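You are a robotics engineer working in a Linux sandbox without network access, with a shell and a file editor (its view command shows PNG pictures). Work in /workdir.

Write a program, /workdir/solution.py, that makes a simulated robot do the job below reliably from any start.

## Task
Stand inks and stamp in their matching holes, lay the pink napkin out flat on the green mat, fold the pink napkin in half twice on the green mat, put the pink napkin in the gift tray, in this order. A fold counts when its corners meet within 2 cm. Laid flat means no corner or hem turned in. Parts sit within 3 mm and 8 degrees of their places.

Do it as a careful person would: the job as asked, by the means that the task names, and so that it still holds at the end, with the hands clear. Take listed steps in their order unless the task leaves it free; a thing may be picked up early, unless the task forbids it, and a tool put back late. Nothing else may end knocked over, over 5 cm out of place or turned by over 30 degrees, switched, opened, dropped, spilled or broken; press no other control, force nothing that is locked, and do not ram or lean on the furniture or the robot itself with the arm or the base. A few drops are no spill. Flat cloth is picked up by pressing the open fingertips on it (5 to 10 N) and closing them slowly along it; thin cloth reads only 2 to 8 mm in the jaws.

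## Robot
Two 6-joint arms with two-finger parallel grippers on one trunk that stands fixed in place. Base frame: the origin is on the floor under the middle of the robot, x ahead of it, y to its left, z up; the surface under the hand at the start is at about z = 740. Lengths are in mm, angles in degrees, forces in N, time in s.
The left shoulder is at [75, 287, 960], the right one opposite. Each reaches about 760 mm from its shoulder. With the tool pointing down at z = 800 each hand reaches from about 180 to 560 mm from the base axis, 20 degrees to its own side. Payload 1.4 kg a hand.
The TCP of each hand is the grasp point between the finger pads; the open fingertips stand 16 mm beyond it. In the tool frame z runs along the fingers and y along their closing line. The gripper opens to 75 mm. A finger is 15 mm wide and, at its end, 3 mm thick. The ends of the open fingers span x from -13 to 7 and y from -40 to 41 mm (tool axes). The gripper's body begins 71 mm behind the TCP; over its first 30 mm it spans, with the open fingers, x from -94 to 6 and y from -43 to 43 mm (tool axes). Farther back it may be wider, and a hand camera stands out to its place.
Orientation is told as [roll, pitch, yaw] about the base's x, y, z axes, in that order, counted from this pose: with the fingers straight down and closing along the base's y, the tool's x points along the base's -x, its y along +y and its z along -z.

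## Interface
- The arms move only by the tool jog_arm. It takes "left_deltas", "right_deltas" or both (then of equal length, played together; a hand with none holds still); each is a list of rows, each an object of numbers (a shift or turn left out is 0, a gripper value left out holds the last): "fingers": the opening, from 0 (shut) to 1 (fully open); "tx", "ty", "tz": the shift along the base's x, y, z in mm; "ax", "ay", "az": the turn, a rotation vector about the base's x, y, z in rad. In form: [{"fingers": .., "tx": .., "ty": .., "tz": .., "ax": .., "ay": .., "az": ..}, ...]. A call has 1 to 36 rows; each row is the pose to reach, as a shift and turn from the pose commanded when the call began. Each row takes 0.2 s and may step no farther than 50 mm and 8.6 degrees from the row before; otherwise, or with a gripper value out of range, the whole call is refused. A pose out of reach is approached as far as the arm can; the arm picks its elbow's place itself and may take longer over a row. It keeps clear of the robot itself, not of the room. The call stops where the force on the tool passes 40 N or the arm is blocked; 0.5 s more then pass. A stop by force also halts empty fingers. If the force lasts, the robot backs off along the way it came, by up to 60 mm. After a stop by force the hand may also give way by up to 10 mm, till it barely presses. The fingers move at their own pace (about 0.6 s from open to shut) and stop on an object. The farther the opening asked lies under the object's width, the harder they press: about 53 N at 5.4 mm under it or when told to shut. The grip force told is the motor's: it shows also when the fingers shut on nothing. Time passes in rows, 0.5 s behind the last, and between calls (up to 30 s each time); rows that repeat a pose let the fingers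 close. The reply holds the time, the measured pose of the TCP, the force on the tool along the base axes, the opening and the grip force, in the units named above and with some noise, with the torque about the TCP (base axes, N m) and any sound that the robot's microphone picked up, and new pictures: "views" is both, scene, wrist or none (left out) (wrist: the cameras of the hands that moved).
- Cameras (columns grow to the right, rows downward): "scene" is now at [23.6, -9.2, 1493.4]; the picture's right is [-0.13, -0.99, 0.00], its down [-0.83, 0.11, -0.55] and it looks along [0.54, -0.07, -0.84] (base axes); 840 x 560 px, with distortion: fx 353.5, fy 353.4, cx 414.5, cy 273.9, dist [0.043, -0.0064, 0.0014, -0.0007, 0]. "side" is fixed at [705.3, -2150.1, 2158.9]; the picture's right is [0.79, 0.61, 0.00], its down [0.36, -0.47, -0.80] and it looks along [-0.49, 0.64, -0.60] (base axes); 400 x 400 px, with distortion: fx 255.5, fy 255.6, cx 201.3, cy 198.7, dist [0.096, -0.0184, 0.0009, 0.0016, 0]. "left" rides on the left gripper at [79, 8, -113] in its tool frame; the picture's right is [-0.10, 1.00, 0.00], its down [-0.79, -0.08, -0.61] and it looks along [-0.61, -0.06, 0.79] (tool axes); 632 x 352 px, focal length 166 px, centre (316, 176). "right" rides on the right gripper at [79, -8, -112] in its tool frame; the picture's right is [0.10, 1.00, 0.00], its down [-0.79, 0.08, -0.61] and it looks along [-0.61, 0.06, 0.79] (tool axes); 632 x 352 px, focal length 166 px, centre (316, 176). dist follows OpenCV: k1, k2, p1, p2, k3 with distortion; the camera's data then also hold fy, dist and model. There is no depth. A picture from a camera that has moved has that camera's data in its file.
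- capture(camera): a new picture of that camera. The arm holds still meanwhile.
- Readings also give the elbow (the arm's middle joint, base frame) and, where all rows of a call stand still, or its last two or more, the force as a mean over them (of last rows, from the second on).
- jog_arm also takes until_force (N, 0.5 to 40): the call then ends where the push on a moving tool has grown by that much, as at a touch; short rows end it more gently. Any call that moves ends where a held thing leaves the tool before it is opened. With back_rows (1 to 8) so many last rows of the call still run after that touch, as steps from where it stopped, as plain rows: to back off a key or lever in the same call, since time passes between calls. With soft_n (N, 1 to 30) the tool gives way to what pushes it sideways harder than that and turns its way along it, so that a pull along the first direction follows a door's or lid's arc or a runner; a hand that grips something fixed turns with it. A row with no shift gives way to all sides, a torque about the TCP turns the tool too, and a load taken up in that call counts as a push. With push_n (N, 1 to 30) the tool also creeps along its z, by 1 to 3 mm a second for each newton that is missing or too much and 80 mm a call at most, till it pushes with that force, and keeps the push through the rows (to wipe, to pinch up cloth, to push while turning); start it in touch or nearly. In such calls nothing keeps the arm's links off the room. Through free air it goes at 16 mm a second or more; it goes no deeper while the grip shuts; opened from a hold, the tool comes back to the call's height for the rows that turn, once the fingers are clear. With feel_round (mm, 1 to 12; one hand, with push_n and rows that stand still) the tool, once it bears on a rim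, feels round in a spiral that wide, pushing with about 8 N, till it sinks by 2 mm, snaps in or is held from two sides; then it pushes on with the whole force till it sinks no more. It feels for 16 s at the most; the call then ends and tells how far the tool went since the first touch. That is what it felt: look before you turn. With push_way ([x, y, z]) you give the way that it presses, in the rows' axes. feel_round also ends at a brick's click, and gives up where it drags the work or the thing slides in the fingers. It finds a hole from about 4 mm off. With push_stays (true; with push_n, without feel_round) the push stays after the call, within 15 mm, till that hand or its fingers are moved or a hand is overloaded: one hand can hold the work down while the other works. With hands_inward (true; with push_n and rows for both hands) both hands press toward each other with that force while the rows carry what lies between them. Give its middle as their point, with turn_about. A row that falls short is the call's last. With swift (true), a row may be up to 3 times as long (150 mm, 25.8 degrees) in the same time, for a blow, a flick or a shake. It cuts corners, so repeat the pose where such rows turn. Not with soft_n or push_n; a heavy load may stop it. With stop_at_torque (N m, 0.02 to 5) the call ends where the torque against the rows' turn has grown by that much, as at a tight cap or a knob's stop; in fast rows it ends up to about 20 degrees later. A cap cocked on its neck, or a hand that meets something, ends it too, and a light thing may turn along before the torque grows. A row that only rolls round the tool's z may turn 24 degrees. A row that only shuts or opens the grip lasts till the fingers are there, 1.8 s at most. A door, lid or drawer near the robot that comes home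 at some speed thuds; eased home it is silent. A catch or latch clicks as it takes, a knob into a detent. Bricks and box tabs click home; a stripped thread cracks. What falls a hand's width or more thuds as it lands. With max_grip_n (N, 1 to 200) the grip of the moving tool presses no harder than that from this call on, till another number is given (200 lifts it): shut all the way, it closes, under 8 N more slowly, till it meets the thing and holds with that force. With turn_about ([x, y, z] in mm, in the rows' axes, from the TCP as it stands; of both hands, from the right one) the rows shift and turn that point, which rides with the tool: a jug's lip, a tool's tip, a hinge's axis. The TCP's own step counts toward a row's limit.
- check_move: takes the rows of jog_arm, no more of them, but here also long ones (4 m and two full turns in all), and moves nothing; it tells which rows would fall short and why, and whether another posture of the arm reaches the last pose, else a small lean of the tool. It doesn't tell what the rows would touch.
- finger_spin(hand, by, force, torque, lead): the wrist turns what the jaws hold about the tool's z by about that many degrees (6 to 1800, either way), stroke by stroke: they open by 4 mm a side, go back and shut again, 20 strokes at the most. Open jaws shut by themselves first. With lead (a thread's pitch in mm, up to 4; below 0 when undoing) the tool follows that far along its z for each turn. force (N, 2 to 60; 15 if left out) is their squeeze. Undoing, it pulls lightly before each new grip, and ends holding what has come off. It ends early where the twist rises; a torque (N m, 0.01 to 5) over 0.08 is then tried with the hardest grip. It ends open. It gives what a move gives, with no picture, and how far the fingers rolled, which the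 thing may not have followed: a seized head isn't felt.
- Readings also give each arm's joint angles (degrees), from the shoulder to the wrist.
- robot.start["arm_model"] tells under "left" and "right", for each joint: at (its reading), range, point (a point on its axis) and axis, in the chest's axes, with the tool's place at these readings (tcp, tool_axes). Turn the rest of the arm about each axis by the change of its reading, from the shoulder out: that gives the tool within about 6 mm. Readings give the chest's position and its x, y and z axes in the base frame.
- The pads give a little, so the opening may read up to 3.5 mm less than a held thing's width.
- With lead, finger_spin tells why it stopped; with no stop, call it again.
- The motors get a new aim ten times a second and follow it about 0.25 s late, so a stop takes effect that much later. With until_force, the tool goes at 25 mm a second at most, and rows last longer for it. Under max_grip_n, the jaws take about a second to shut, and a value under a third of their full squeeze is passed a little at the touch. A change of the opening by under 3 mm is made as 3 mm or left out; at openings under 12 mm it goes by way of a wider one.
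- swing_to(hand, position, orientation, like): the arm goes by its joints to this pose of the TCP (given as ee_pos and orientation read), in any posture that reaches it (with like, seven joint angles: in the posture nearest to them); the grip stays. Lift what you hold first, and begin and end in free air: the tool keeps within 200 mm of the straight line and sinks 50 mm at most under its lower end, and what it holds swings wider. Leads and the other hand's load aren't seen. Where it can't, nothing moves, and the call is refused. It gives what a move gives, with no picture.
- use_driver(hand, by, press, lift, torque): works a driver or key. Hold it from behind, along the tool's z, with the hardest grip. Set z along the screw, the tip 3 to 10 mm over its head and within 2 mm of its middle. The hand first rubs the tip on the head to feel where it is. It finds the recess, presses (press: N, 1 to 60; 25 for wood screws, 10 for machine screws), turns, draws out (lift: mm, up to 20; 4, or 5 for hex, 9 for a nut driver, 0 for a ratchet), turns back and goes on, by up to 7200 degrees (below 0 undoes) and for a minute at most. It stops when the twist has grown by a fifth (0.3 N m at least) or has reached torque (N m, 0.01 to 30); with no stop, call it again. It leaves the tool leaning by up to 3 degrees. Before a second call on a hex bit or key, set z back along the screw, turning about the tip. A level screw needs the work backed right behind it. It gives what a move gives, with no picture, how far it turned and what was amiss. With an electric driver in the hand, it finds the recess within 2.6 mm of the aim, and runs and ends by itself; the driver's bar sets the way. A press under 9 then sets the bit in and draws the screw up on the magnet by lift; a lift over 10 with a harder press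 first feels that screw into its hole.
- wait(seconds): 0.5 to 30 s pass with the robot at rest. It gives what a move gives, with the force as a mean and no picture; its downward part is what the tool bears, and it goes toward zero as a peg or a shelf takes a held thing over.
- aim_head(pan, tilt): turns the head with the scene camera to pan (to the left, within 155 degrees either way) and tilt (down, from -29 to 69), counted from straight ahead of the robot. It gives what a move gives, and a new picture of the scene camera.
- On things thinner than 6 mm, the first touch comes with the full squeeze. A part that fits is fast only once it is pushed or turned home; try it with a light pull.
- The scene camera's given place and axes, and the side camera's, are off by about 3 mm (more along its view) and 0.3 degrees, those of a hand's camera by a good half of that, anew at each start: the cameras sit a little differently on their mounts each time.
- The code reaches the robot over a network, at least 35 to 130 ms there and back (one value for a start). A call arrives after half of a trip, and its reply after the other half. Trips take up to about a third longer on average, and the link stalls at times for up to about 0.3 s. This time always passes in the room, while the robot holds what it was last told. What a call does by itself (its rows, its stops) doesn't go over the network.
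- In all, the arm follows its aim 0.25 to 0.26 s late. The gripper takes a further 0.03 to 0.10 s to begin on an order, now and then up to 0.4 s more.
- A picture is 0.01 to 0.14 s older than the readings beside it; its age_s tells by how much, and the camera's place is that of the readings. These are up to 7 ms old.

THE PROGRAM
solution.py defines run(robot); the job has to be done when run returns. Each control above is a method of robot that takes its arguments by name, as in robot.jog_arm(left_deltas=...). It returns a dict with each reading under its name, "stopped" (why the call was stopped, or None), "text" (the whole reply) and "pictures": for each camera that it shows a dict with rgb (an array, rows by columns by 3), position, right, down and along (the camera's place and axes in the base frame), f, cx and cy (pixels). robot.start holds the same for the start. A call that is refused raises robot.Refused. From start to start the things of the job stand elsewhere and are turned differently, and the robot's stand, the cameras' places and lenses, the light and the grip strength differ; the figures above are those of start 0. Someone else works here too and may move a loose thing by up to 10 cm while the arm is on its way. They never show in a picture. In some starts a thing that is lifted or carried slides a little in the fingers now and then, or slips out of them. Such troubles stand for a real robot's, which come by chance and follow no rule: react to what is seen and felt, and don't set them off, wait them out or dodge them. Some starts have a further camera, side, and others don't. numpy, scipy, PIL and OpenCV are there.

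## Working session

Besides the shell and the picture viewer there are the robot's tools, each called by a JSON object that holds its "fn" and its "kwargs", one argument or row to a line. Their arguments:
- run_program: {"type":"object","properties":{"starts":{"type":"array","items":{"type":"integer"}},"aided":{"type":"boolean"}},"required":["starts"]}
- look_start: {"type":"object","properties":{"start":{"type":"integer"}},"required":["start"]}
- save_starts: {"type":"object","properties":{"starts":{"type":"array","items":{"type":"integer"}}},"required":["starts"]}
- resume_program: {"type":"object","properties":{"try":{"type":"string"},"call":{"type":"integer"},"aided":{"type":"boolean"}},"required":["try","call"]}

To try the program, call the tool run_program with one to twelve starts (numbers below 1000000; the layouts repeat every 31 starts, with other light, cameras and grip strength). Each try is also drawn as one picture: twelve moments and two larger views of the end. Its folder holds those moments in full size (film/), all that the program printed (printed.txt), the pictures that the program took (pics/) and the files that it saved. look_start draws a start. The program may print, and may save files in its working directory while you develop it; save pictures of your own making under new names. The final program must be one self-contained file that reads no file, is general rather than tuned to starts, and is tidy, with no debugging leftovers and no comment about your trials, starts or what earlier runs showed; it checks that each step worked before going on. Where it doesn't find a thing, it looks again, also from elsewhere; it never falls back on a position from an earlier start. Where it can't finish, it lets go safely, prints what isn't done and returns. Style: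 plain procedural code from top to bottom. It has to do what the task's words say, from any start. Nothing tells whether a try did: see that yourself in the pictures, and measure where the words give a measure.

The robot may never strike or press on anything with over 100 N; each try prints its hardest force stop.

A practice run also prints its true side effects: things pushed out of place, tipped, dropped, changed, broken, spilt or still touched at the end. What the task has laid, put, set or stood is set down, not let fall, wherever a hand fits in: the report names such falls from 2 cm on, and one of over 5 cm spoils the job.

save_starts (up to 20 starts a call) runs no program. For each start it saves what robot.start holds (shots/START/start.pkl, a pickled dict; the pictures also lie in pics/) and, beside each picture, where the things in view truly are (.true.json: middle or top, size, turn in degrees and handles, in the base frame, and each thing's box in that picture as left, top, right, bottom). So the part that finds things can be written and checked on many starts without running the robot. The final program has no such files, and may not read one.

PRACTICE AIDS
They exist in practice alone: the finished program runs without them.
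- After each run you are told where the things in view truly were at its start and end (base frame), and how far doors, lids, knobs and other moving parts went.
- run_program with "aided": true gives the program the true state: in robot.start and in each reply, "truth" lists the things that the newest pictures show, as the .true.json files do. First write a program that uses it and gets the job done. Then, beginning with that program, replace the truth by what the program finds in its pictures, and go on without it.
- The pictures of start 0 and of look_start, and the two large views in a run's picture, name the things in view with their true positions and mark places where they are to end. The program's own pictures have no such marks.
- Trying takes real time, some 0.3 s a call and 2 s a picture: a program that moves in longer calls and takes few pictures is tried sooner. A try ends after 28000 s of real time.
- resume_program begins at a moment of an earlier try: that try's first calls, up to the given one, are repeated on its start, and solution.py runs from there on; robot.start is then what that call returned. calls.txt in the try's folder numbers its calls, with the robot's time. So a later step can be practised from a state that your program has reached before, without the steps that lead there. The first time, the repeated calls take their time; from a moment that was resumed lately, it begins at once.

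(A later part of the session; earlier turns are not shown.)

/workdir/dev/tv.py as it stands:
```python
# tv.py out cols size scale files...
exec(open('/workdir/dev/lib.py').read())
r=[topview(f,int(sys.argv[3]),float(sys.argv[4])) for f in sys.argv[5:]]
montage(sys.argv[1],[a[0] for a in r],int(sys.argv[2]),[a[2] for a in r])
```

View /tmp/a.png

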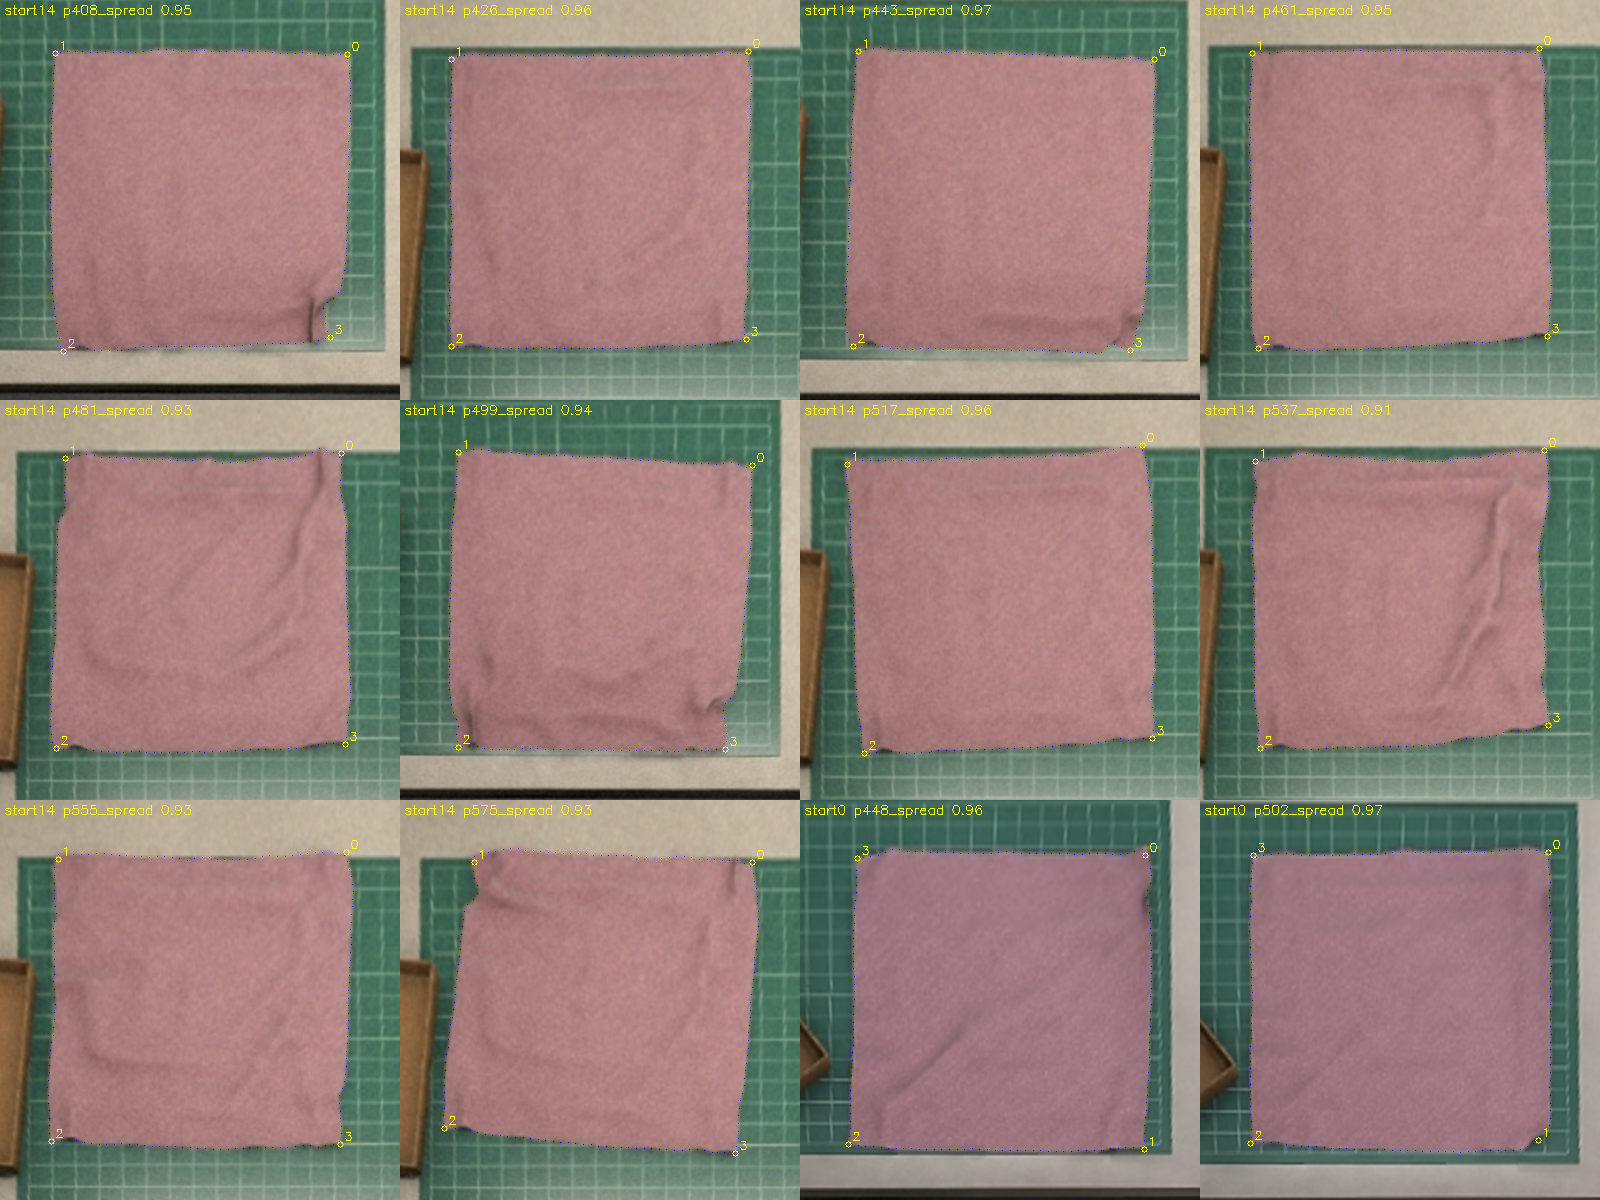

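```bash
cd /workdir && for s in 0 2 4 7 14; do echo "=== $s"; grep -E "spread -?1|pinch \[\('left.*right|stopped" runs/023_start$s/printed.txt | sed -e 's/array//g' -e 's/; the commanded pose is now the measured one//' -e "s/'taut.*//" -e 's/stopped: stopped in //' | cut -c1-250 | grep -A3 "spread" | grep -v "^--" | sed -e 's/^\[[^]]*\] //' ; done | head -130
```

```text
=== 0
spread 1.0 [355.  -76.2   0. ] 127.58600592018756 {'opening': 36, 'margin': 11, 'e': 14, 
pinch [('left', ([377. ,  15.9,  20.2,   3. ])), ('right', ([ 465. , -223.6,   20.2,    3. ]))] [([-0.3,  1.8, 11.6]), ([ 1.1,  1.8, 10.6])] [([ 0.3, -2. ]), ([-0.6,  3.4])] [1.7, 0.0]
spread 1.0 [350.  -76.2   0. ] 119.40931735253828 {'opening': 36, 'margin': 11, 'e': 9, 
row 6 (left hand): the held thing left the tool
pinch [('left', ([369.3,  17. ,  18. ,   3. ])), ('right', ([ 443.2, -210.1,   18. ,    3. ]))] [([-2.1,  1.7, 11.2]), ([-1.7,  3.9, 10.7])] [([-2.6,  1.1]), ([-1.7,  2.9])] [1.7, 0.0]
spread 1.0 [350.  -76.2   0. ] 113.8380743253493 {'opening': 36, 'margin': 15, 'e': 9, 
row 6 (right hand): the held thing left the tool
pinch [('left', ([369.5,  15.2,  17.8,   3. ])), ('right', ([ 438.9, -201.6,   17.8,    3. ]))] [([ 3.1, -5.2, 10.6]), ([-3.9,  6.3, 11.7])] [([ 3.1, -5.1]), ([-4. ,  6.4])] [1.7, 1.9]
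spread 1.0 [350.  -76.2   0. ] 124.67277935233994 {'opening': 36, 'margin': 11, 'e': 9, 
pinch [('left', ([345.2,  52.8,  -0.2,   3. ])), ('right', ([ 344.2, -196.6,   -0.2,    3. ]))] [([ 1.4, -0.2, 11.4]), ([-0.7,  0.7, 12.2])] [([ 1.2, -2.9]), ([-1.4,  3.8])] [1.7, 2.1]
spread 1.0 [355.  -76.2   0. ] 108.65023365935318 {'opening': 36, 'margin': 15, 'e': 14, 
pinch [('left', ([350.7,  47.8,  -0.5,   3. ])), ('right', ([ 348.9, -169.5,   -0.5,    3. ]))] [([ 2.4,  0.3, 11.2]), ([ 0.7,  0.7, 12.4])] [([ 1.4, -8.4]), ([0.8, 8.1])] [1.3, 1.7]
spread -1.0 [640.  -76.2   3.1] 127.90939053943352 {'opening': 36, 'margin': 11, 'e': 14, 
pinch [('left', ([614.,  46.,   5.,  36.])), ('right', ([ 634.1, -209. ,    5. ,   24. ]))] [([-4. ,  0.2, 12.3]), ([-3.8,  0.7, 10.6])] [([-1.3, -4.3]), ([-2.8,  6. ])] [1.7, 1.7]
spread -1.0 [640.  -76.2   3.1] 126.92376252762253 {'opening': 28, 'margin': 15, 'e': 14, 
row 6 (left hand): the held thing left the tool
pinch [('left', ([637.2,  58.6,   1. ,  36. ])), ('right', ([ 641.6, -195.2,    1. ,   27. ]))] [([-3. , -2.2, 13.1]), ([-2. , -1.8, 12.2])] [([-2.2, -7.1]), ([-1.6,  3. ])] [0.0, 1.9]
spread -1.0 [645.  -76.2   3.1] 123.6889989159343 {'opening': 36, 'margin': 11, 'e': 9, 
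pinch [('left', ([642.7,  47.2,  -0.3,  39. ])), ('right', ([ 643.4, -200.1,   -0.3,   27. ]))] [([-2.6,  0.1, 12.6]), ([-3.2,  1.8, 11. ])] [([ 1.7, -1.3]), ([-1.3,  1.9])] [0.0, 1.7]
row 6 (right hand): the held thing left the tool
row 10 (left hand): the held thing left the tool
=== 2
spread 1.0 [ 290.  -139.7    0.1] 113.97388900239868 {'opening': 28, 'margin': 15, 'e': 14, 
pinch [('left', ([564.7, 104. , -18.7,  18. ])), ('right', ([ 485.9, -109.9,  -18.7,    3. ]))] [([-0.5,  1.2, 11.2]), ([-3.5,  0.2, 11.5])] [([-0.8, -0.2]), ([-3.8, -1.4])] [1.8, 1.8]
spread -1.0 [ 590.  -129.7    3.1] 127.9006971684592 {'opening': 36, 'margin': 11, 'e': 14, 
row 6 (left hand): the held thing left the tool
row 4 (right hand): the held thing left the tool
pinch [('left', ([550.4,   6.4,   4.2,  27. ])), ('right', ([ 569.2, -248.7,    4.2,   12. ]))] [([ 1.5, -9.6,  0.6]), ([-2.6,  1.3,  1.9])] [([  1.9, -10.3]), ([-1. ,  3.6])] [1.8, 1.8]
spread 1.0 [ 290.  -139.7    0.1] 119.83251664003586 {'opening': 36, 'margin': 15, 'e': 14, 
pinch [('left', ([309.5, -19.8,   5.2,   3. ])), ('right', ([ 329.2, -258.7,    5.2,    3. ]))] [([ 2.7, -0.9, 10.1]), ([-0.4, -2.5, 12.9])] [([ 4.7, -6.3]), ([-0.8, -1.9])] [1.8, 1.8]
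spread -1.0 [ 590.  -129.7    3.1] 131.6898337098224 {'opening': 28, 'margin': 11, 'e': 14, 
pinch [('left', ([552.1,   9.1,   3.6,  27. ])), ('right', ([ 568.5, -253.8,    3.6,   12. ]))] [([-4. ,  2.3, 12.3]), ([-5.4, -1.2, 12.3])] [([-2.4,  2.4]), ([-5., -3.])] [0.0, 1.8]
spread 1.0 [ 285.  -144.7    0.1] 121.20645328890171 {'opening': 28, 'margin': 11, 'e': 9, 
pinch [('left', ([276.8, -17.4,   5.5,  -3. ])), ('right', ([ 295.9, -259.1,    5.5,    3. ]))] [([ 5.3,  2.3, 12.1]), ([ 1.3,  0.3, 13.7])] [([4.4, 0.3]), ([ 1.3, -0.9])] [1.5, 1.8]
spread 1.0 [ 285.  -144.7    0.1] 127.28679698239657 {'opening': 36, 'margin': 11, 'e': 9, 
row 2 (right hand): the held thing left the tool
row 2 (left hand): the held thing left the tool
row 2 (right hand): the held thing left the tool
spread 1.0 [ 290.  -139.7    0.1] 116.04476650836162 {'opening': 36, 'margin': 11, 'e': 14, 
row 3 (right hand): the held thing left the tool
pinch [('left', ([270., -20.,   4.,  -6.])), ('right', ([ 292.2, -251. ,    4. ,    3. ]))] [([ 5.3, -0.5, 12.7]), ([ 4.4,  0.5, 11.8])] [([ 4.9, -3.4]), ([ 4.3, -0.7])] [1.8, 1.8]
spread 1.0 [ 290.  -139.7    0.1] 116.34841669019737 {'opening': 36, 'margin': 11, 'e': 14, 
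pinch [('left', ([272.5, -25.1,   4.5,  -6. ])), ('right', ([ 284.8, -257.5,    4.5,    0. ]))] [([ 3.8, -0.9, 11.4]), ([ 2.1, -0.6, 12.2])] [([ 3.9, -1.8]), ([1.6, 0.3])] [1.8, 1.8]
spread 1.0 [ 285.  -144.7    0.1] 125.4916288289693 {'opening': 28, 'margin': 15, 'e': 9, 
pinch [('left', ([267.8, -10.7,   5.2,  -6. ])), ('right', ([ 288.7, -260.8,    5.2,    3. ]))] [([ 5.3, -0.1, 10.2]), ([ 0.3, -1.2, 11.7])] [([ 5.9, -3.9]), ([-0.5,  2.2])] [2.0, 2.2]
spread 1.0 [ 285.  -144.7    0.1] 120.36632055178478 {'opening': 36, 'margin': 15, 'e': 9, 
row 5 (left hand): the held thing left the tool
pinch [('left', ([266.5, -21.3,   6. ,  -6. ])), ('right', ([ 291.8, -260.7,    6. ,    3. ]))] [([ 6.3, -0.5, 11.3]), ([-1.2, -0.1, 11.4])] [([ 5.2, -0.9]), ([-1.8,  0.9])] [0.0, 1.8]
=== 4
spread 1.0 [300.  -75.3   0. ] 124.07328396359618 {'opening': 36, 'margin': 15, 'e': 9, 
pinch [('left', ([537.8, 132.6, -24.1,  12. ])), ('right', ([436.4, -93.9, -24.1,   3. ]))] [([-4.7,  3.2, 11.7]), ([ 1.2,  1.8, 11.9])] [([-3.5,  3.1]), ([-0.3, -0.1])] [0.0, 0.0]
spread 1.0 [300.  -75.3   0. ] 120.37479861639555 {'opening': 36, 'margin': 11, 'e': 14, 
pinch [('left', ([529.1, 128.4, -21.2,   9. ])), ('right', ([442.2, -96.1, -21.2,   3. ]))] [([-5. ,  0.4, 10.6]), ([ 0.2, -1. , 10.9])] [([-5.6, -3.1]), ([2.8, 5. ])] [1.8, 1.9]
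spread -1.0 [590.  -75.3   3.1] 127.37979168193301 {'opening': 36, 'margin': 11, 'e': 14, 
row 5 (left hand): the held thing left the tool
pinch [('left', ([572. ,  28.9,  -3.4,  30. ])), ('right', ([ 556.8, -225.4,   -3.4,    9. ]))] [([-1.9,  2.4, 11.2]), ([-1.3, -1.2, 11.6])] [([ 0.7, -4.6]), ([-1.3, -1. ])] [0.0, 1.8]
spread 1.0 [300.  -75.3   0. ] 126.75392083488248 {'opening': 28, 'margin': 11, 'e': 14, 
row 3 (right hand): the held thing left the tool
row 5 (left hand): the held thing left the tool
pinch [('left', ([302.4,  42.4,  -2. ,   3. ])), ('right', ([ 291.4, -210.9,   -2. ,    3. ]))] [([ 0.4, -0.6, 11.4]), ([-0.1,  0.7,  9.5])] [([-0.2, -1.1]), ([-0.1,  0.7])] [0.0, 1.8]
spread 1.0 [300.  -75.3   0. ] 120.7230919206448 {'opening': 28, 'margin': 11, 'e': 14, 
row 5 (left hand): the held thing left the tool
pinch [('left', ([288.8,  29. ,  -1.1,   3. ])), ('right', ([ 284. , -212.4,   -1.1,    0. ]))] [([ 1.5, -2.9, 11.2]), ([0.1, 0.3, 9.7])] [([ 2.9, -5.2]), ([-0.1,  1.7])] [1.3, 1.8]
row 7 (left hand): the held thing left the tool
spread -1.0 [590.  -75.3   3.1] 120.35189387753687 {'opening': 28, 'margin': 15, 'e': 14, 
row 7 (left hand): the held thing left the tool
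pinch [('left', ([529.6,  26.9,   2.1,  21. ])), ('right', ([ 538.3, -213.6,    2.1,    6. ]))] [([-3.2,  1.2, 11.6]), ([-1.3, -1.2, 11.4])] [([-2.2,  2.8]), ([-0.7, -2.8])] [0.0, 1.4]
spread -1.0 [595.  -75.3   3.1] 129.41650839132086 {'opening': 36, 'margin': 11, 'e': 9, 
pinch [('left', ([657.8,  87. ,  13.7,  45. ])), ('right', ([ 717. , -165. ,   13.7,   45. ]))] [([-6.1,  0.7, 13. ]), ([0. , 0.4, 8.9])] [([-1.9, -1.6]), ([-0. ,  5.4])] [1.8, 2.4]
row 4 (left hand): the held thing left the tool
=== 7
spread 1.0 [ 295.  -173.5    0. ] 133.46288351963454 {'opening': 28, 'margin': 11, 'e': 9, 
pinch [('left', ([385.6, -36.4,  11.5,  12. ])), ('right', ([ 438.9, -298. ,   11.5,  -15. ]))] [([-4.9,  6.5,  8.1]), ([3.5, 1.2, 9. ])] [([-2.4,  1.1]), ([-0.5,  4.2])] [0.0, 1.7]
spread 1.0 [ 300.  -173.5    0. ] 121.07757086690374 {'opening': 28, 'margin': 15, 'e': 14, 
pinch [('left', ([387.1, -61. ,  12.7,   6. ])), ('right', ([ 440.3, -297.3,   12.7,  -12. ]))] [([-0.7,  6.1,  9.3]), ([3.1, 2.4, 9.1])] [([1.4, 3.6]), ([1.9, 3.2])] [2.1, 1.7]
row 5 (right hand): the held thing left the tool
row 3 (right hand): the held thing left the tool
spread 1.0 [ 295.  -173.5    0. ] 125.621418143242 {'opening': 28, 'margin': 11, 'e': 9, 
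row 6 (right hand): the held thing left the tool
pinch [('left', ([418.4, -16. ,   8.9,   3. ])), ('right', ([ 459.1, -263.9,    8.9,    3. ]))] [([ 0.6, -1. , 12. ]), ([-3.4,  3.3, 11.5])] [([ 0.6, -1.8]), ([-3.6,  1.4])] [0.0, 0.0]
spread 1.0 [ 300.  -173.5    0. ] 115.48006731363986 {'opening': 36, 'margin': 15, 'e': 14, 
pinch [('left', ([418. , -30.7,  10.8,   6. ])), ('right', ([ 461.5, -257.5,   10.8,    3. ]))] [([-3.2,  2. , 11.2]), ([-1.5, -0.3, 11.3])] [([-0.1, -5.9]), ([-2.8,  5.3])] [1.7, 1.9]
spread -1.0 [ 640.  -123.5    3.4] 119.85451248167307 {'opening': 36, 'margin': 15, 'e': 14, 
pinch [('left', ([581.4, -67.6,  -5.6,  42. ])), ('right', ([ 558. , -306.1,   -5.6,    6. ]))] [([-2.7,  1. , 12. ]), ([-2.6, -0.7, 11.4])] [([-0.3, -4. ]), ([-2.5,  2.4])] [1.7, 1.9]
spread -1.0 [ 645.  -118.5    3.4] 123.13758272717143 {'opening': 36, 'margin': 11, 'e': 9, 
pinch [('left', ([618. ,  -9.8,  11.5,  48. ])), ('right', ([ 673. , -249.8,   11.5,   33. ]))] [([-3.6, -2.3, 12.8]), ([-5.7,  0.4, 12.9])] [([-0.7, -3.6]), ([-4.5, -0.9])] [1.7, 0.0]
=== 14
spread 1.0 [265.  -13.4   0. ] 123.39100481516432 {'opening': 28, 'margin': 15, 'e': 9, 
pinch [('left', ([516.3, 201.5, -26.9,   3. ])), ('right', ([404.5, -18.6, -26.9,   3. ]))] [([ 1.8, -0.9, 10.4]), ([-0.4, -0.8, 12.3])] [([ 0.9, -2.6]), ([0.5, 1.5])] [1.0, 1.7]
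spread -1.0 [600.    6.6   3.1] 129.27942411684336 {'opening': 28, 'margin': 11, 'e': 9, 
pinch [('left', ([538.1, 109.1,  -1. ,   9. ])), ('right', ([ 533.5, -149.4,   -1. ,    9. ]))] [([-5.1,  2.1,  9.9]), ([-1.8, -1.4, 11.6])] [([-5.7, -6.1]), ([-1. ,  6.5])] [2.0, 2.2]
spread 1.0 [265.  -13.4   0. ] 125.09409784761789 {'opening': 28, 'margin': 15, 'e': 14, 
pinch [('left', ([313. , 136.3,   0.9,   3. ])), ('right', ([ 317.1, -113.9,    0.9,    3. ]))] [([-0. , -0.2, 11.5]), ([ 2.6, -0.2, 11.7])] [([-0.5, -1.9]), ([2.6, 0. ])] [1.8, 1.4]
spread -1.0 [600.    6.6   3.1] 128.06411304882005 {'opening': 28, 'margin': 15, 'e': 9, 
pinch [('left', ([551. , 106.4,  -2.3,  12. ])), ('right', ([ 540.8, -149.5,   -2.3,   12. ]))] [([-5.1,  2.3, 12.5]), ([-4. , -0.9, 11.8])] [([-6.3, -5.6]), ([-2.3,  5.8])] [1.8, 2.2]
spread -1.0 [595.    6.6   3.1] 123.32186503044915 {'opening': 36, 'margin': 11, 'e': 14, 
row 4 (left hand): the held thing left the tool
pinch [('left', ([589.4, 130.5,   0.2,  18. ])), ('right', ([ 590.4, -116.1,    0.2,   24. ]))] [([-1.9,  2. , 11.2]), ([-4. , -0.5, 11.5])] [([-2.2, -0.1]), ([-3.6,  3.2])] [1.8, 1.6]
spread 1.0 [265.  -13.4   0. ] 125.67940334498891 {'opening': 36, 'margin': 11, 'e': 14, 
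pinch [('left', ([316. , 140.2,   1.2,   3. ])), ('right', ([ 321.3, -111.1,    1.2,    3. ]))] [([ 1.5, -1.1, 14.9]), ([ 2.8,  3.1, 11.2])] [([ 1.5, -2. ]), ([1.9, 2.9])] [1.8, 1.4]
spread -1.0 [595.    6.6   3.1] 120.2679289880116 {'opening': 36, 'margin': 15, 'e': 14, 
pinch [('left', ([537.9,  92.5,  -3.2,  12. ])), ('right', ([ 524.5, -147.6,   -3.2,    9. ]))] [([-2. ,  2.3, 11.9]), ([-3.9,  1.6, 10.1])] [([-2. ,  0.8]), ([-2.5,  9.1])] [1.6, 1.6]
spread -1.0 [600.    6.6   3.1] 121.11419361934581 {'opening': 36, 'margin': 15, 'e': 9, 
row 6 (left hand): the held thing left the tool
pinch [('left', ([589.9, 135.7,   2.7,  18. ])), ('right', ([ 599.3, -106.4,    2.7,   27. ]))] [([-4.1, -3.7, 11.5]), ([-4. ,  3.6, 13.4])] [([-4.1, -4. ]), ([-3.7,  5.4])] [1.4, 1.7]
spread -1.0 [595.    6.6   3.1] 121.02676025778358 {'opening': 36, 'margin': 15, 'e': 14, 
pinch [('left', ([583.8, 119.7,   2.2,  18. ])), ('right', ([ 592.9, -122.2,    2.2,   24. ]))] [([-7.4,  1.3, 11.5]), ([-9.4, -1.7, 11.9])] [([-6.8,  1. ]), ([-8.4,  0.2])] [1.6, 1.9]
spread -1.0 [595.    6.6   3.1] 124.62143603401789 {'opening': 28, 'margin': 15, 'e': 14, 
row 6 (left hand): the held thing left the tool
pinch [('left', ([600.9, 138.6,   0.5,  21. ])), ('right', ([ 602.9, -110.7,    0.5,   27. ]))] [([-6.1,  0.2, 12.8]), ([-5.4,  2.6, 10.7])] [([-6.,  0.]), ([-5.1,  3.6])] [1.9, 1.7]
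```

```bash
cd /workdir && for s in 2 4 7; do echo "=== $s"; sed -n '1,/checkpoint parts/p' runs/023_start$s/printed.txt | cut -c1-200 | awk 'NR<=14 || /Trouble|==|hand over/' | head -30; done
```

```text
=== 2
[28 55s r36] checkpoint ready
[29 55s r38] == blue [398.5 354.5 745. ] 0.5724297949348511 9.146008531259797 10.0 (28, 26) [ 219.5 -226.7  741. ]
[29 55s r38] hand over blue [274.1  24.4 742. ] -15.307388725880614 12.0 (28, 26)
[31 60s r40] sight blue [(0.51, array([-1. ,  0.2,  0. ]))]
[36 65s r45] sight blue []
[38 68s r49] == blue [398.7 354.1 745. ] 0.5724297949348511 9.073881001140094 10.0 (28, 26) [ 219.7 -226.7  741. ]
[38 68s r49] hand over blue [274.1  24.4 742. ] -15.357563909834852 12.0 (28, 26)
[40 73s r51] sight blue [(0.42, array([-0.7,  0.4,  0. ]))]
[46 79s r55] sight blue []
[48 82s r58] == blue [398.7 354.1 745. ] 0.5724297949348511 9.073881001140094 10.0 (28, 26) [ 219.4 -226.7  741. ]
[48 82s r58] hand over blue [274.1  24.4 742. ] -15.313743536467552 12.0 (28, 26)
[50 87s r61] sight blue [(0.53, array([-1.2,  0.4,  0. ]))]
[55 92s r64] sight blue []
[57 95s r68] == blue [398.7 354.1 745. ] 0.5724297949348511 9.073881001140094 10.0 (28, 26) [ 219.5 -226.9  741. ]
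[57 95s r68] hand over blue [274.1  24.4 742. ] -15.367638411864426 12.0 (28, 26)
[68 110s r77] == blue [398.7 354.1 745. ] 0.5724297949348511 9.073881001140094 10.0 (28, 26) [ 219.3 -226.7  741. ]
[68 110s r77] hand over blue [274.1  24.4 742. ] -15.273774939126685 12.0 (28, 26)
[77 122s r86] == blue [398.3 353.7 745. ] 0.5724297949348511 9.01997510037108 10.0 (28, 26) [ 219.4 -226.8  741. ]
[77 122s r86] hand over blue [274.1  24.4 742. ] -15.328260277232658 12.0 (28, 26)
[85 134s r94] == blue [398.5 354.5 745. ] 0.5724297949348511 9.146008531259797 10.0 (28, 26) [ 219.6 -226.7  741. ]
[85 134s r94] hand over blue [274.1  24.4 742. ] -15.339069459472444 12.0 (28, 26)
[96 149s r103] == blue [398.  354.1 745. ] 0.5724297949348511 9.092358201092804 10.0 (28, 26) [ 219.5 -226.7  741. ]
[96 149s r103] hand over blue [274.1  24.4 742. ] -15.310622372784788 12.0 (28, 26)
[106 163s r113] == blue [398.5 354.5 745. ] 0.5724297949348511 9.146008531259797 10.0 (28, 26) [ 219.3 -226.8  741. ]
[106 163s r113] hand over blue [274.1  24.4 742. ] -15.307677654922998 12.0 (28, 26)
[118 179s r123] == blue [398.5 354.5 745. ] 0.5724297949348511 9.146008531259797 10.0 (28, 26) [ 219.3 -226.7  741. ]
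[118 179s r123] hand over blue [274.1  24.4 742. ] -15.284397318176435 12.0 (28, 26)
[128 193s r132] == blue [398.7 354.1 745. ] 0.5724297949348511 9.073881001140094 10.0 (28, 26) [ 219.5 -226.9  741. ]
[128 193s r132] hand over blue [274.1  24.4 742. ] -15.361336227282823 12.0 (28, 26)
[138 207s r142] == blue [398.7 354.2 745. ] 0.5724297949348511 9.090374751926793 10.0 (28, 26) [ 219.6 -226.6  741. ]
=== 4
[28 56s r35] checkpoint ready
[29 56s r37] == blue [309.2 344.1 745. ] 0.5724297949348511 10.032844802902332 10.0 (28, 26) [ 434.  -432.8  741. ]
[29 56s r37] hand over blue [275.4  25.  742. ] -19.55060678496859 12.0 (28, 26)
[31 61s r39] sight blue [(0.72, array([-1. , -3.8,  0. ]))]
[38 68s r46] sight blue [(0.63, array([0., 1., 0.])), (0.18, array([-17. ,   5.4,   0. ]))]
[43 74s r49] gripped 24.2 [ 1.5 -0.3  1.2]
[44 75s r50] held False err (array([-1.1, -3.2]), 0) [ 7.4 -0.2 28.3]
[44 75s r51] carry at 758
[47 82s r56] set down [-2.  -0.2  8.2]
[51 90s r62] == blue [309.2 344.1 745. ] 0.5724297949348511 10.032844802902332 10.0 (28, 26) [278.  20. 741.]
[53 95s r64] sight blue [(0.71, array([-1.9, -1.1,  0. ]))]
[59 101s r67] sight blue [(0.66, array([-0.4, -0.8,  0. ])), (0.19, array([-9.9, 14.7,  0. ]))]
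[63 106s r70] gripped 24.2 [0.7 0.6 0.4]
[64 107s r71] held True err (array([0., 1.]), 0) [ 5.4 -0.2 26.7]
[84 134s r92] == red [294.2 304.5 745. ] 7.266962123136146 -68.88798594944844 6.0 (28, 26) [ 352.6 -455.1  741. ]
[84 134s r92] hand over red [275.4  25.  742. ] -27.930098513278292 12.0 (28, 26)
[106 168s r114] == red [294.2 304.5 745. ] 7.266962123136146 -68.88798594944844 6.0 (28, 26) [277.2  20.8 741. ]
[136 210s r145] == brown [258.3 195.3 745. ] 2.4 -27.831443376975614 10.0 (32, 23) [ 220.3 -221.2  741. ]
[136 210s r145] hand over brown [275.4  25.  742. ] -13.828433083041222 12.0 (32, 23)
[140 218s r150] == brown [258.3 195.3 745. ] 2.4 -27.831443376975614 10.0 (32, 23) [ 220.2 -221.2  741. ]
[140 218s r150] hand over brown [275.4  25.  742. ] -13.799264701585535 12.0 (32, 23)
[144 225s r155] == brown [258.3 195.3 745. ] 2.4 -27.831443376975614 10.0 (32, 23) [ 220.4 -221.4  741. ]
[144 225s r155] hand over brown [275.4  25.  742. ] -13.910402197021348 12.0 (32, 23)
[148 232s r160] == brown [258.3 195.3 745. ] 2.4 -27.831443376975614 10.0 (32, 23) [ 220.3 -221.2  741. ]
[148 232s r160] hand over brown [275.4  25.  742. ] -13.828433083041222 12.0 (32, 23)
[152 239s r166] == brown [258.3 195.3 745. ] 2.4 -27.831443376975614 10.0 (32, 23) [ 220.3 -221.2  741. ]
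[152 239s r166] hand over brown [275.4  25.  742. ] -13.828433083041222 12.0 (32, 23)
[156 247s r171] == brown [258.3 195.3 745. ] 2.4 -27.831443376975614 10.0 (32, 23) [ 220.3 -221.2  741. ]
[156 247s r171] hand over brown [275.4  25.  742. ] -13.828433083041222 12.0 (32, 23)
[160 254s r177] == brown [258.3 195.3 745. ] 2.4 -27.831443376975614 10.0 (32, 23) [ 220.5 -221.5  741. ]
=== 7
[28 55s r35] checkpoint ready
[29 55s r38] == blue [411.8 303.3 745. ] 0.5724297949348511 0.5391802560919555 10.0 (28, 26) [ 247.4 -489.8  741. ]
[29 55s r38] hand over blue [275.5 -53.5 742. ] -45.35541254327836 12.0 (28, 26)
[31 59s r40] sight blue [(0.72, array([-1.9, -4. ,  0. ]))]
[38 66s r46] sight blue [(0.71, array([-0.7,  1.7,  0. ])), (0.18, array([-15.2,  13.1,   0. ]))]
[43 72s r49] gripped 24.4 [-1.6  0.2 -0.3]
[44 72s r50] held False err (array([-1.7, -4.5]), 0) [ 3.6  0.4 27.5]
[44 72s r50] carry at 820
NOTE 46 ["right hand out of reach, approached as far as the arm can: row 6 (row 6: the arm would meet the robot's body; short by 27.0 mm and 6.0 degrees)"]
[51 82s r58] == blue [411.8 303.3 745. ] 0.5724297949348511 0.5391802560919555 10.0 (28, 26) [ 276.9 -361.4  741. ]
[51 82s r58] hand over blue [275.5 -53.5 742. ] -15.79808628386577 12.0 (28, 26)
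[53 86s r60] sight blue [(0.36, array([-2. ,  4.6,  0. ]))]
[59 92s r64] sight blue [(0.23, array([9. , 0.4, 0. ]))]
[61 95s r67] == blue [412.  303.6 745. ] 0.5724297949348511 0.588305544950476 10.0 (28, 26) [ 277.1 -361.4  741. ]
[61 95s r67] hand over blue [275.5 -53.5 742. ] -15.785639673547736 12.0 (28, 26)
[71 108s r76] == blue [411.8 303.3 745. ] 0.5724297949348511 0.5391802560919555 10.0 (28, 26) [ 276.9 -361.3  741. ]
[71 108s r76] hand over blue [275.5 -53.5 742. ] -15.777135452481573 12.0 (28, 26)
[82 122s r86] == blue [411.8 303.3 745. ] 0.5724297949348511 0.5391802560919555 10.0 (28, 26) [ 277.1 -361.4  741. ]
[82 122s r86] hand over blue [275.5 -53.5 742. ] -15.785639673547736 12.0 (28, 26)
[92 135s r94] == blue [411.8 303.3 745. ] 0.5724297949348511 0.5391802560919555 10.0 (28, 26) [ 277.  -361.4  741. ]
[92 135s r94] hand over blue [275.5 -53.5 742. ] -15.793717400629609 12.0 (28, 26)
[101 147s r102] == blue [412.  303.6 745. ] 0.5724297949348511 0.588305544950476 10.0 (28, 26) [ 276.9 -361.3  741. ]
[101 147s r103] hand over blue [275.5 -53.5 742. ] -15.784331239362674 12.0 (28, 26)
[111 160s r111] == blue [411.8 303.3 745. ] 0.5724297949348511 0.5391802560919555 10.0 (28, 26) [ 276.9 -361.3  741. ]
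[111 160s r111] hand over blue [275.5 -53.5 742. ] -15.786635955415866 12.0 (28, 26)
[120 172s r120] == blue [411.8 303.3 745. ] 0.5724297949348511 0.5391802560919555 10.0 (28, 26) [ 277.  -361.3  741. ]
[120 172s r120] hand over blue [275.5 -53.5 742. ] -15.777892639083078 12.0 (28, 26)
[132 187s r130] == blue [411.8 303.3 745. ] 0.5724297949348511 0.5391802560919555 10.0 (28, 26) [ 276.8 -361.2  741. ]
[132 187s r130] hand over blue [275.5 -53.5 742. ] -15.762525594947196 12.0 (28, 26)
[143 201s r140] == blue [411.8 303.3 745. ] 0.5724297949348511 0.5391802560919555 10.0 (28, 26) [ 277.  -361.4  741. ]
```

```bash
cd /workdir && ls runs/023_start2/p0[34]* runs/023_start4/p13[789]* runs/023_start7/p0[56]* ; cat dev/pk.py; python3 dev/pk.py /tmp/a.png 2 1.2 - runs/023_start2/p031* runs/023_start2/p036* runs/023_start4/p138* runs/023_start7/p053* runs/023_start7/p059* runs/023_start7/p038*; sed -n '/^\[136 /,/^\[144 /p' runs/023_start4/printed.txt | cut -c1-200
```

```text
runs/023_start2/p031_right_blue.pkl
runs/023_start2/p036_right_blue.pkl
runs/023_start2/p038_head_survey.pkl
runs/023_start2/p040_right_blue.pkl
runs/023_start2/p046_right_blue.pkl
runs/023_start2/p048_head_survey.pkl
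runs/023_start4/p138_right_brown.pkl
runs/023_start7/p051_head_survey.pkl
runs/023_start7/p053_right_blue.pkl
runs/023_start7/p059_right_blue.pkl
runs/023_start7/p061_head_survey.pkl
runs/023_start7/p063_right_blue.pkl
runs/023_start7/p069_right_blue.pkl
# pk.py out cols scale crop files...   montage of kept pictures
import sys,pickle,cv2,numpy as np
out,cols,sc=sys.argv[1],int(sys.argv[2]),float(sys.argv[3])
crop=None if sys.argv[4]=='-' else list(map(int,sys.argv[4].split(',')))
ims=[]
for f in sys.argv[5:]:
    pic=pickle.load(open(f,'rb'))[0];im=pic['rgb'][:,:,::-1]
    if 'side' in pic:
        if crop: im=im[crop[1]:crop[3],crop[0]:crop[2]]
        s=sc
    else:
        im=im[90:430,200:660];s=sc*((crop[3]-crop[1]) if crop else 352)/340
    im=cv2.resize(im,None,fx=s,fy=s,interpolation=cv2.INTER_CUBIC if s>1 else cv2.INTER_AREA)
    cv2.putText(im,f.split('/')[-1][:-4],(4,14),0,0.5,(0,255,255),1);ims.append(im)
H=max(i.shape[0] for i in ims);W=max(i.shape[1] for i in ims)
M=np.zeros(((len(ims)+cols-1)//cols*H,cols*W,3),np.uint8)
for k,i in enumerate(ims): M[k//cols*H:k//cols*H+i.shape[0],k%cols*W:k%cols*W+i.shape[1]]=i
cv2.imwrite(out,M)
[136 210s r145] == brown [258.3 195.3 745. ] 2.4 -27.831443376975614 10.0 (32, 23) [ 220.3 -221.2  741. ]
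[136 210s r145] hand over brown [275.4  25.  742. ] -13.828433083041222 12.0 (32, 23)
[138 215s r147] sight brown [(0.15, array([22.5, -1. ,  0. ]))]
[140 218s r150] == brown [258.3 195.3 745. ] 2.4 -27.831443376975614 10.0 (32, 23) [ 220.2 -221.2  741. ]
[140 218s r150] hand over brown [275.4  25.  742. ] -13.799264701585535 12.0 (32, 23)
[142 222s r152] sight brown [(0.12, array([17.8,  0.8,  0. ]))]
[144 225s r155] == brown [258.3 195.3 745. ] 2.4 -27.831443376975614 10.0 (32, 23) [ 220.4 -221.4  741. ]
```

View /tmp/a.png

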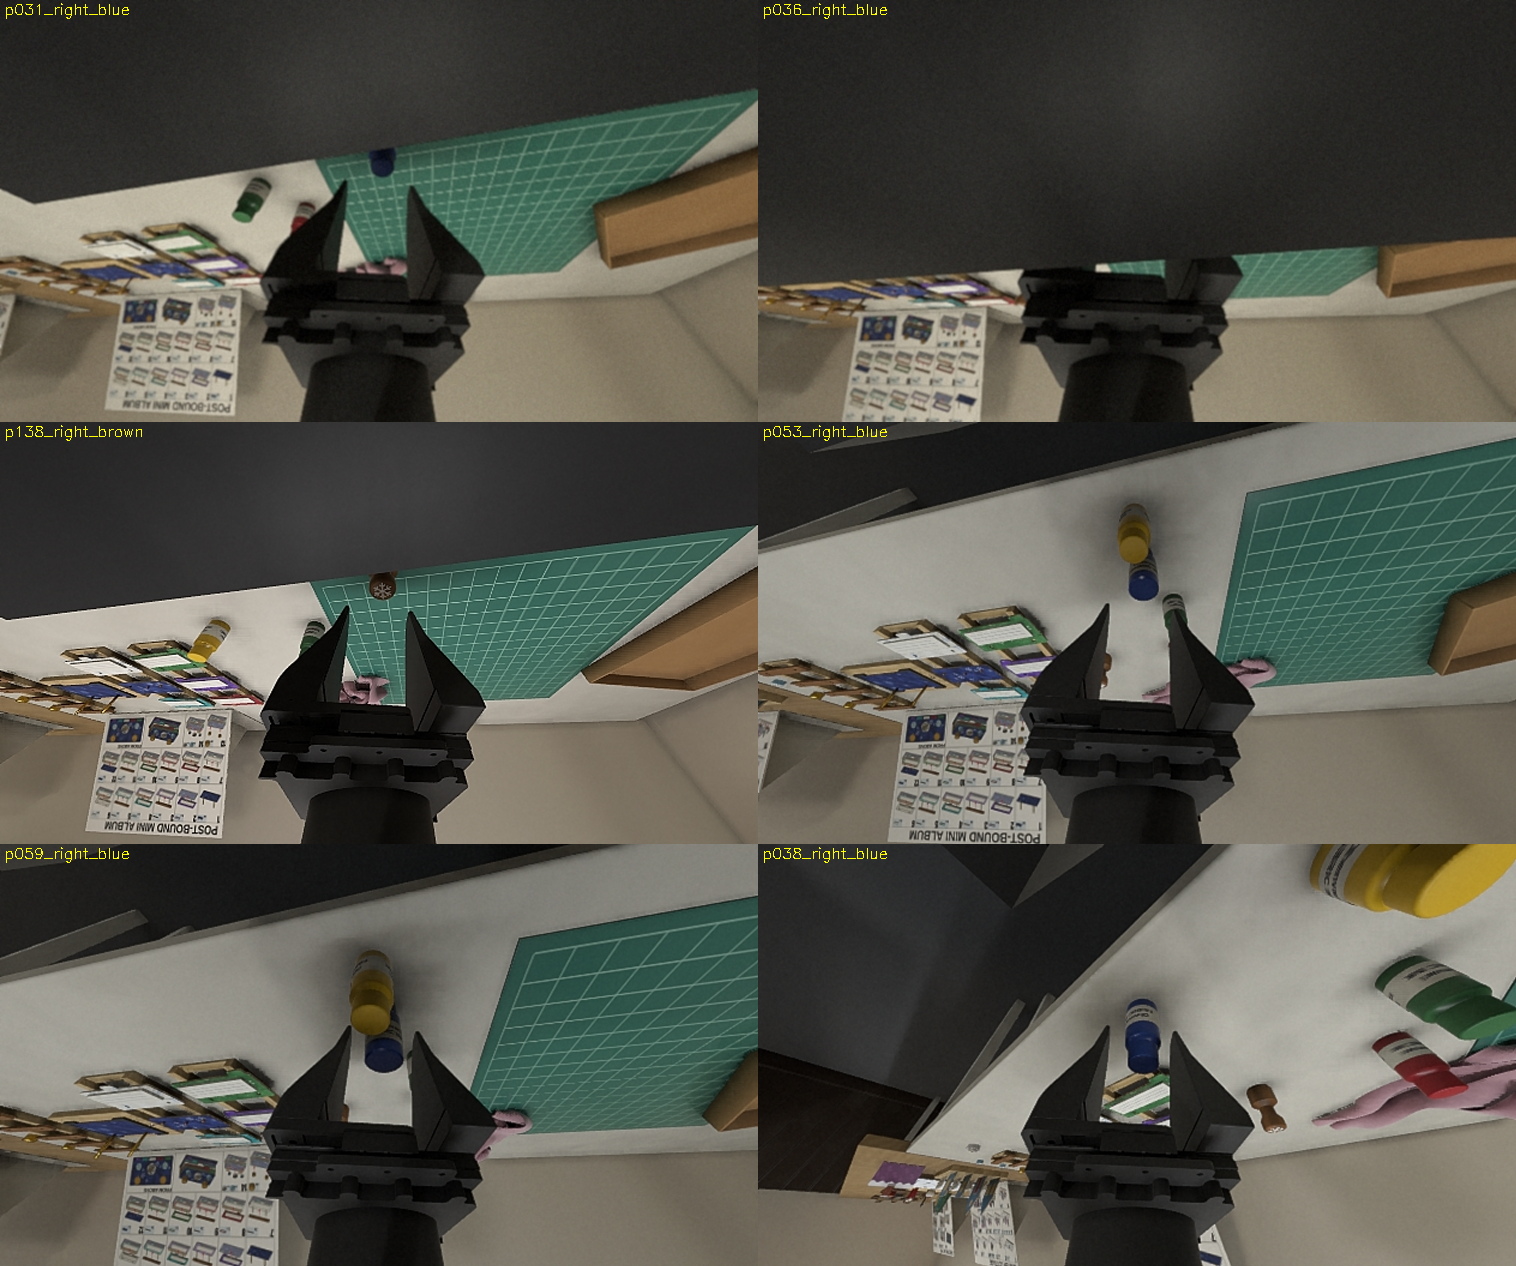

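```bash
cd /workdir && python3 dev/tv.py /tmp/a.png 7 230 2.3 $(ls runs/023_start10/p*_head_{heap,kite,open,spread}.pkl | sort | head -35) && grep -E "kite \[|shoulder|pinch|lay \[|stopped|NOTE|RESULT" runs/023_start10/printed.txt | sed -n '/RESULT heap/,$p' | sed -e 's/array//g' | cut -c1-150 | head -70
```

```text
[346 485s r353] RESULT heap [ 59.5  85.7 169.5 204.4 237.4  96.2] edge 151 0.3058815554158329
NOTE 347 ["right hand out of reach, approached as far as the arm can: row 14 (row 14: the arm can't take that pose from this posture; short by 14.0 mm
[356 511s r406] pinch [('right', ([ 571.8, -192.3,   15.9,   12. ]))] [([-6.3, -0.3, 11.1])] [([-6.2, -1.3])] [3.4]
[360 524s r449] kite [ 380.  -294.2    1.6] 240.13020669036334
stopped: stopped in row 6 (right hand): the held thing left the tool; the commanded pose is now the measured one
[374 566s r519] pinch [('right', ([337.4, -90.4,  42.7,   3. ]))] [([-0.3,  1.3, 12. ])] [([-0.8,  1.3])] [0.0]
[376 570s r522] RESULT open [186.7  42.7 188.  232.3 210.4 213.8] edge 211 0.4192624094506035
[384 588s r544] pinch [('right', ([ 506.4, -173. ,    2.2,    3. ]))] [([-0.2,  0.6, 11.5])] [([-0.2,  0.5])] [1.5]
[388 600s r573] kite [ 380.  -294.2    1.6] 357.9813277747693
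stopped: stopped in row 6 (right hand): the held thing left the tool; the commanded pose is now the measured one
[402 624s r607] pinch [('right', ([428.8,  30.1,  44.8,   6. ]))] [([-0.3,  1. , 12.2])] [([-0.2,  0.9])] [1.7]
[406 635s r633] kite [ 380.  -294.2    1.6] 353.1136175073141
[406 635s r633] shoulder [450.4 -68. ] 216 -104 145 18.791182163263766 33.28629903254644
[406 635s r633] shoulder [430.1 -29.8] 256 -89 167 15.56487954506115 24.01386556245797
[406 635s r633] shoulder [276.  -11.4] 295 61 123 14.89355311189437 16.827665751657246
[415 650s r663] pinch [('left', ([304. ,  -3.4, -55.3,   3. ]))] [([ 4.6, -3.5, 12.8])] [([ 0.9, -6.2])] [1.7]
[415 650s r663] lay [655.  -79.2   3.3] 149.51233092497674
[436 682s r725] RESULT open [184.5 195.2 252.8 260.4 107.2 337.9] edge 143 0.5581941507818556
[445 697s r745] pinch [('right', ([492.3, -99. ,  28. ,   3. ]))] [([ 2.3, -0. , 11.7])] [([ 2.5, -0.8])] [1.7]
[449 709s r779] kite [ 380.  -294.2    1.6] 352.905866871437
[461 733s r828] pinch [('right', ([327.8,  24. ,  54. ,   3. ]))] [([-2.6, -0.9, 12.4])] [([-5.8,  1.5])] [1.4]
[465 745s r867] kite [ 380.  -294.2    1.6] 338.49710491898975
[477 769s r919] pinch [('right', ([375.1,   8.2,  49.8,   3. ]))] [([ 1.6,  2.1, 12.6])] [([0.5, 2.1])] [2.0]
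[481 780s r950] kite [ 380.  -294.2    1.6] 350.6121104905378
[481 780s r950] shoulder [414.5 -19. ] 271 -71 134 15.953832685146644 13.83649604152917
[481 780s r950] shoulder [ 325.6 -126.2] 174 29 154 16.226886445227702 83.09810176281341
[489 800s r1004] pinch [('left', ([390.5, -39. , -42. ,   3. ]))] [([-1.1, -1.1, 14.1])] [([-5.8, -5.4])] [2.7]
[489 800s r1004] lay [655.  -79.2   3.3] 127.5252654249671
[507 828s r1075] RESULT open [115.6 121.5 189.  220.4 297.8  38.5] edge 128 0.3507001019734576
[516 850s r1119] pinch [('right', ([ 676.2, -179.8,    9.5,   36. ]))] [([ 0.2,  1.1, 11.3])] [([ 3.7, -1.2])] [1.9]
[520 862s r1157] kite [ 380.  -294.2    1.6] 330.25704569730243
[532 886s r1202] pinch [('right', ([340.5,  -1. ,  36. ,   3. ]))] [([-0.7, -0.3, 11.4])] [([ 0.9, -2.5])] [2.4]
[536 898s r1232] kite [ 380.  -294.2    1.6] 336.1428961408695
[548 927s r1289] pinch [('right', ([404.1,   5.9, 103.2,   3. ]))] [([-4.1, -0.1, 11.6])] [([-2.8, -0.7])] [3.7]
[552 939s r1336] kite [ 380.  -294.2    1.6] 322.64970430923125
[552 939s r1337] shoulder [ 411.3 -131.7] 159 -60 153 19.898212878394485 82.1400772754912
[552 939s r1337] shoulder [378.2 -31.1] 263 -42 156 15.564879545061151 34.868280571831626
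[552 939s r1337] shoulder [292.6 -11.9] 295 40 119 13.833333333333334 17.98876683902104
[561 958s r1415] pinch [('left', ([316.6, -11.9, -38.3,   3. ]))] [([ 3.3, -2.9, 14. ])] [([ 5.3, -0.3])] [2.2]
[561 958s r1415] lay [655.  -79.2   3.3] 145.00803093471936
[579 986s r1506] RESULT open [254.8 197.4 225.7 248.  403.9  89. ] edge 159 0.38737818851275335
stopped: stopped in row 6 (right hand): the held thing left the tool; the commanded pose is now the measured one
[590 1012s r1563] pinch [('right', ([ 538.6, -103.5,   22.6,   12. ]))] [([-2.1,  0.8, 10.9])] [([-1.7,  0.7])] [0.0]
[592 1016s r1568] RESULT open [244.3 195.7 226.7 263.  401.2  89.2] edge 139 0.3805873545445382
[601 1037s r1605] pinch [('right', ([ 529.2, -105.4,   54.6,    9. ]))] [([-3.6,  2.8, 13.1])] [([-1.8,  2.6])] [2.0]
[605 1049s r1637] kite [ 380.  -294.2    1.6] 338.2461203479288
[617 1072s r1690] pinch [('right', ([494.9,  -6.6,  36.7,  12. ]))] [([-2.4, -1.2, 11.6])] [([ 0.1, -3.8])] [2.7]
[621 1084s r1723] kite [ 380.  -294.2    1.6] 361.982728168621
[621 1084s r1723] shoulder [305.5 -60.1] 247 25 168 15.975468957064285 52.11520146800768
[621 1084s r1723] shoulder [447.4 -33.6] 246 -119 129 15.898212878394483 7.825330585372484
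[630 1104s r1777] pinch [('left', ([419.4, -45.6, -40.7,   6. ]))] [([ 3.2, -2.1, 13.7])] [([ 2.2, -4.1])] [2.4]
[630 1104s r1777] lay [655.  -79.2   3.3] 127.66328008137745
[648 1131s r1837] RESULT open [116.  219.9 266.1 287.5 236.4 335.6] edge 69 0.7267122349642867
[658 1154s r1868] pinch [('left', ([511.8,  78.3, -16.6,  15. ])), ('right', ([ 439.8, -163.2,  -16.6,    3. ]))] [([-1.7, -0.7, 14. ]), ([-0.9,  0.2,
[666 1172s r1901] RESULT spread [288.8 261.9 261.1 282.3 428.5 338.7] edge 98 0.9318887172703546
[675 1187s r1920] pinch [('right', ([ 319.7, -197.1,    2.6,    3. ]))] [([-0.5, -0.4,  8. ])] [([-0.6, -2. ])] [1.9]
[679 1199s r1948] kite [ 380.  -294.2    1.6] 393.6993087181918
[679 1199s r1948] shoulder [306.5 -43.9] 215 146 120 13.998858393929773 9.893840106111668
stopped: stopped in row 6 (left hand): the held thing left the tool; the commanded pose is now the measured one
[690 1228s r2008] pinch [('left', ([330.5, -47.9, -39.4,   3. ]))] [([-2.9,  3.3, 12.7])] [([-3.2,  3.1])] [0.7]
[690 1228s r2008] lay [655.  -79.2   3.3] 125.20269756739384
[710 1258s r2074] RESULT open [ 40.3  26.2  85.6  70.2 103.4  39.4] edge 145 0.21293134659294458
NOTE 711 ['right hand out of reach, approached as far as the arm can: row 22 (row 22: joint 3 at its end (1 is at the shoulder); short by 46.0 mm and 
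stopped: stopped in row 4 (right hand): the held thing left the tool; the commanded pose is now the measured one
[722 1283s r2127] pinch [('right', ([259.9, 294. ,  84. ,  36. ]))] [([-0.2,  5.3, 12.8])] [([-4. ,  5.1])] [0.0]
NOTE 723 ['right hand out of reach, approached as far as the arm can: row 4 (row 4: the arm would meet the other arm; short by 14.0 mm and 3.0 degrees
[726 1289s r2144] RESULT open [48.7 46.6 57.  55.4 89.9 51.6] edge 183 0.2418914946801537
[735 1312s r2186] pinch [('right', ([270.9, 295.5, 102.9,  39. ]))] [([-0.9, -0.1, 12.4])] [([ 0.3, -0.5])] [0.2]
stopped: stopped in row 12 (right hand): the held thing left the tool; the commanded pose is now the measured one
[738 1319s r2204] RESULT open [52.2 37.3 68.1 55.5 86.7 62.2] edge 123 0.18966785804088807
```

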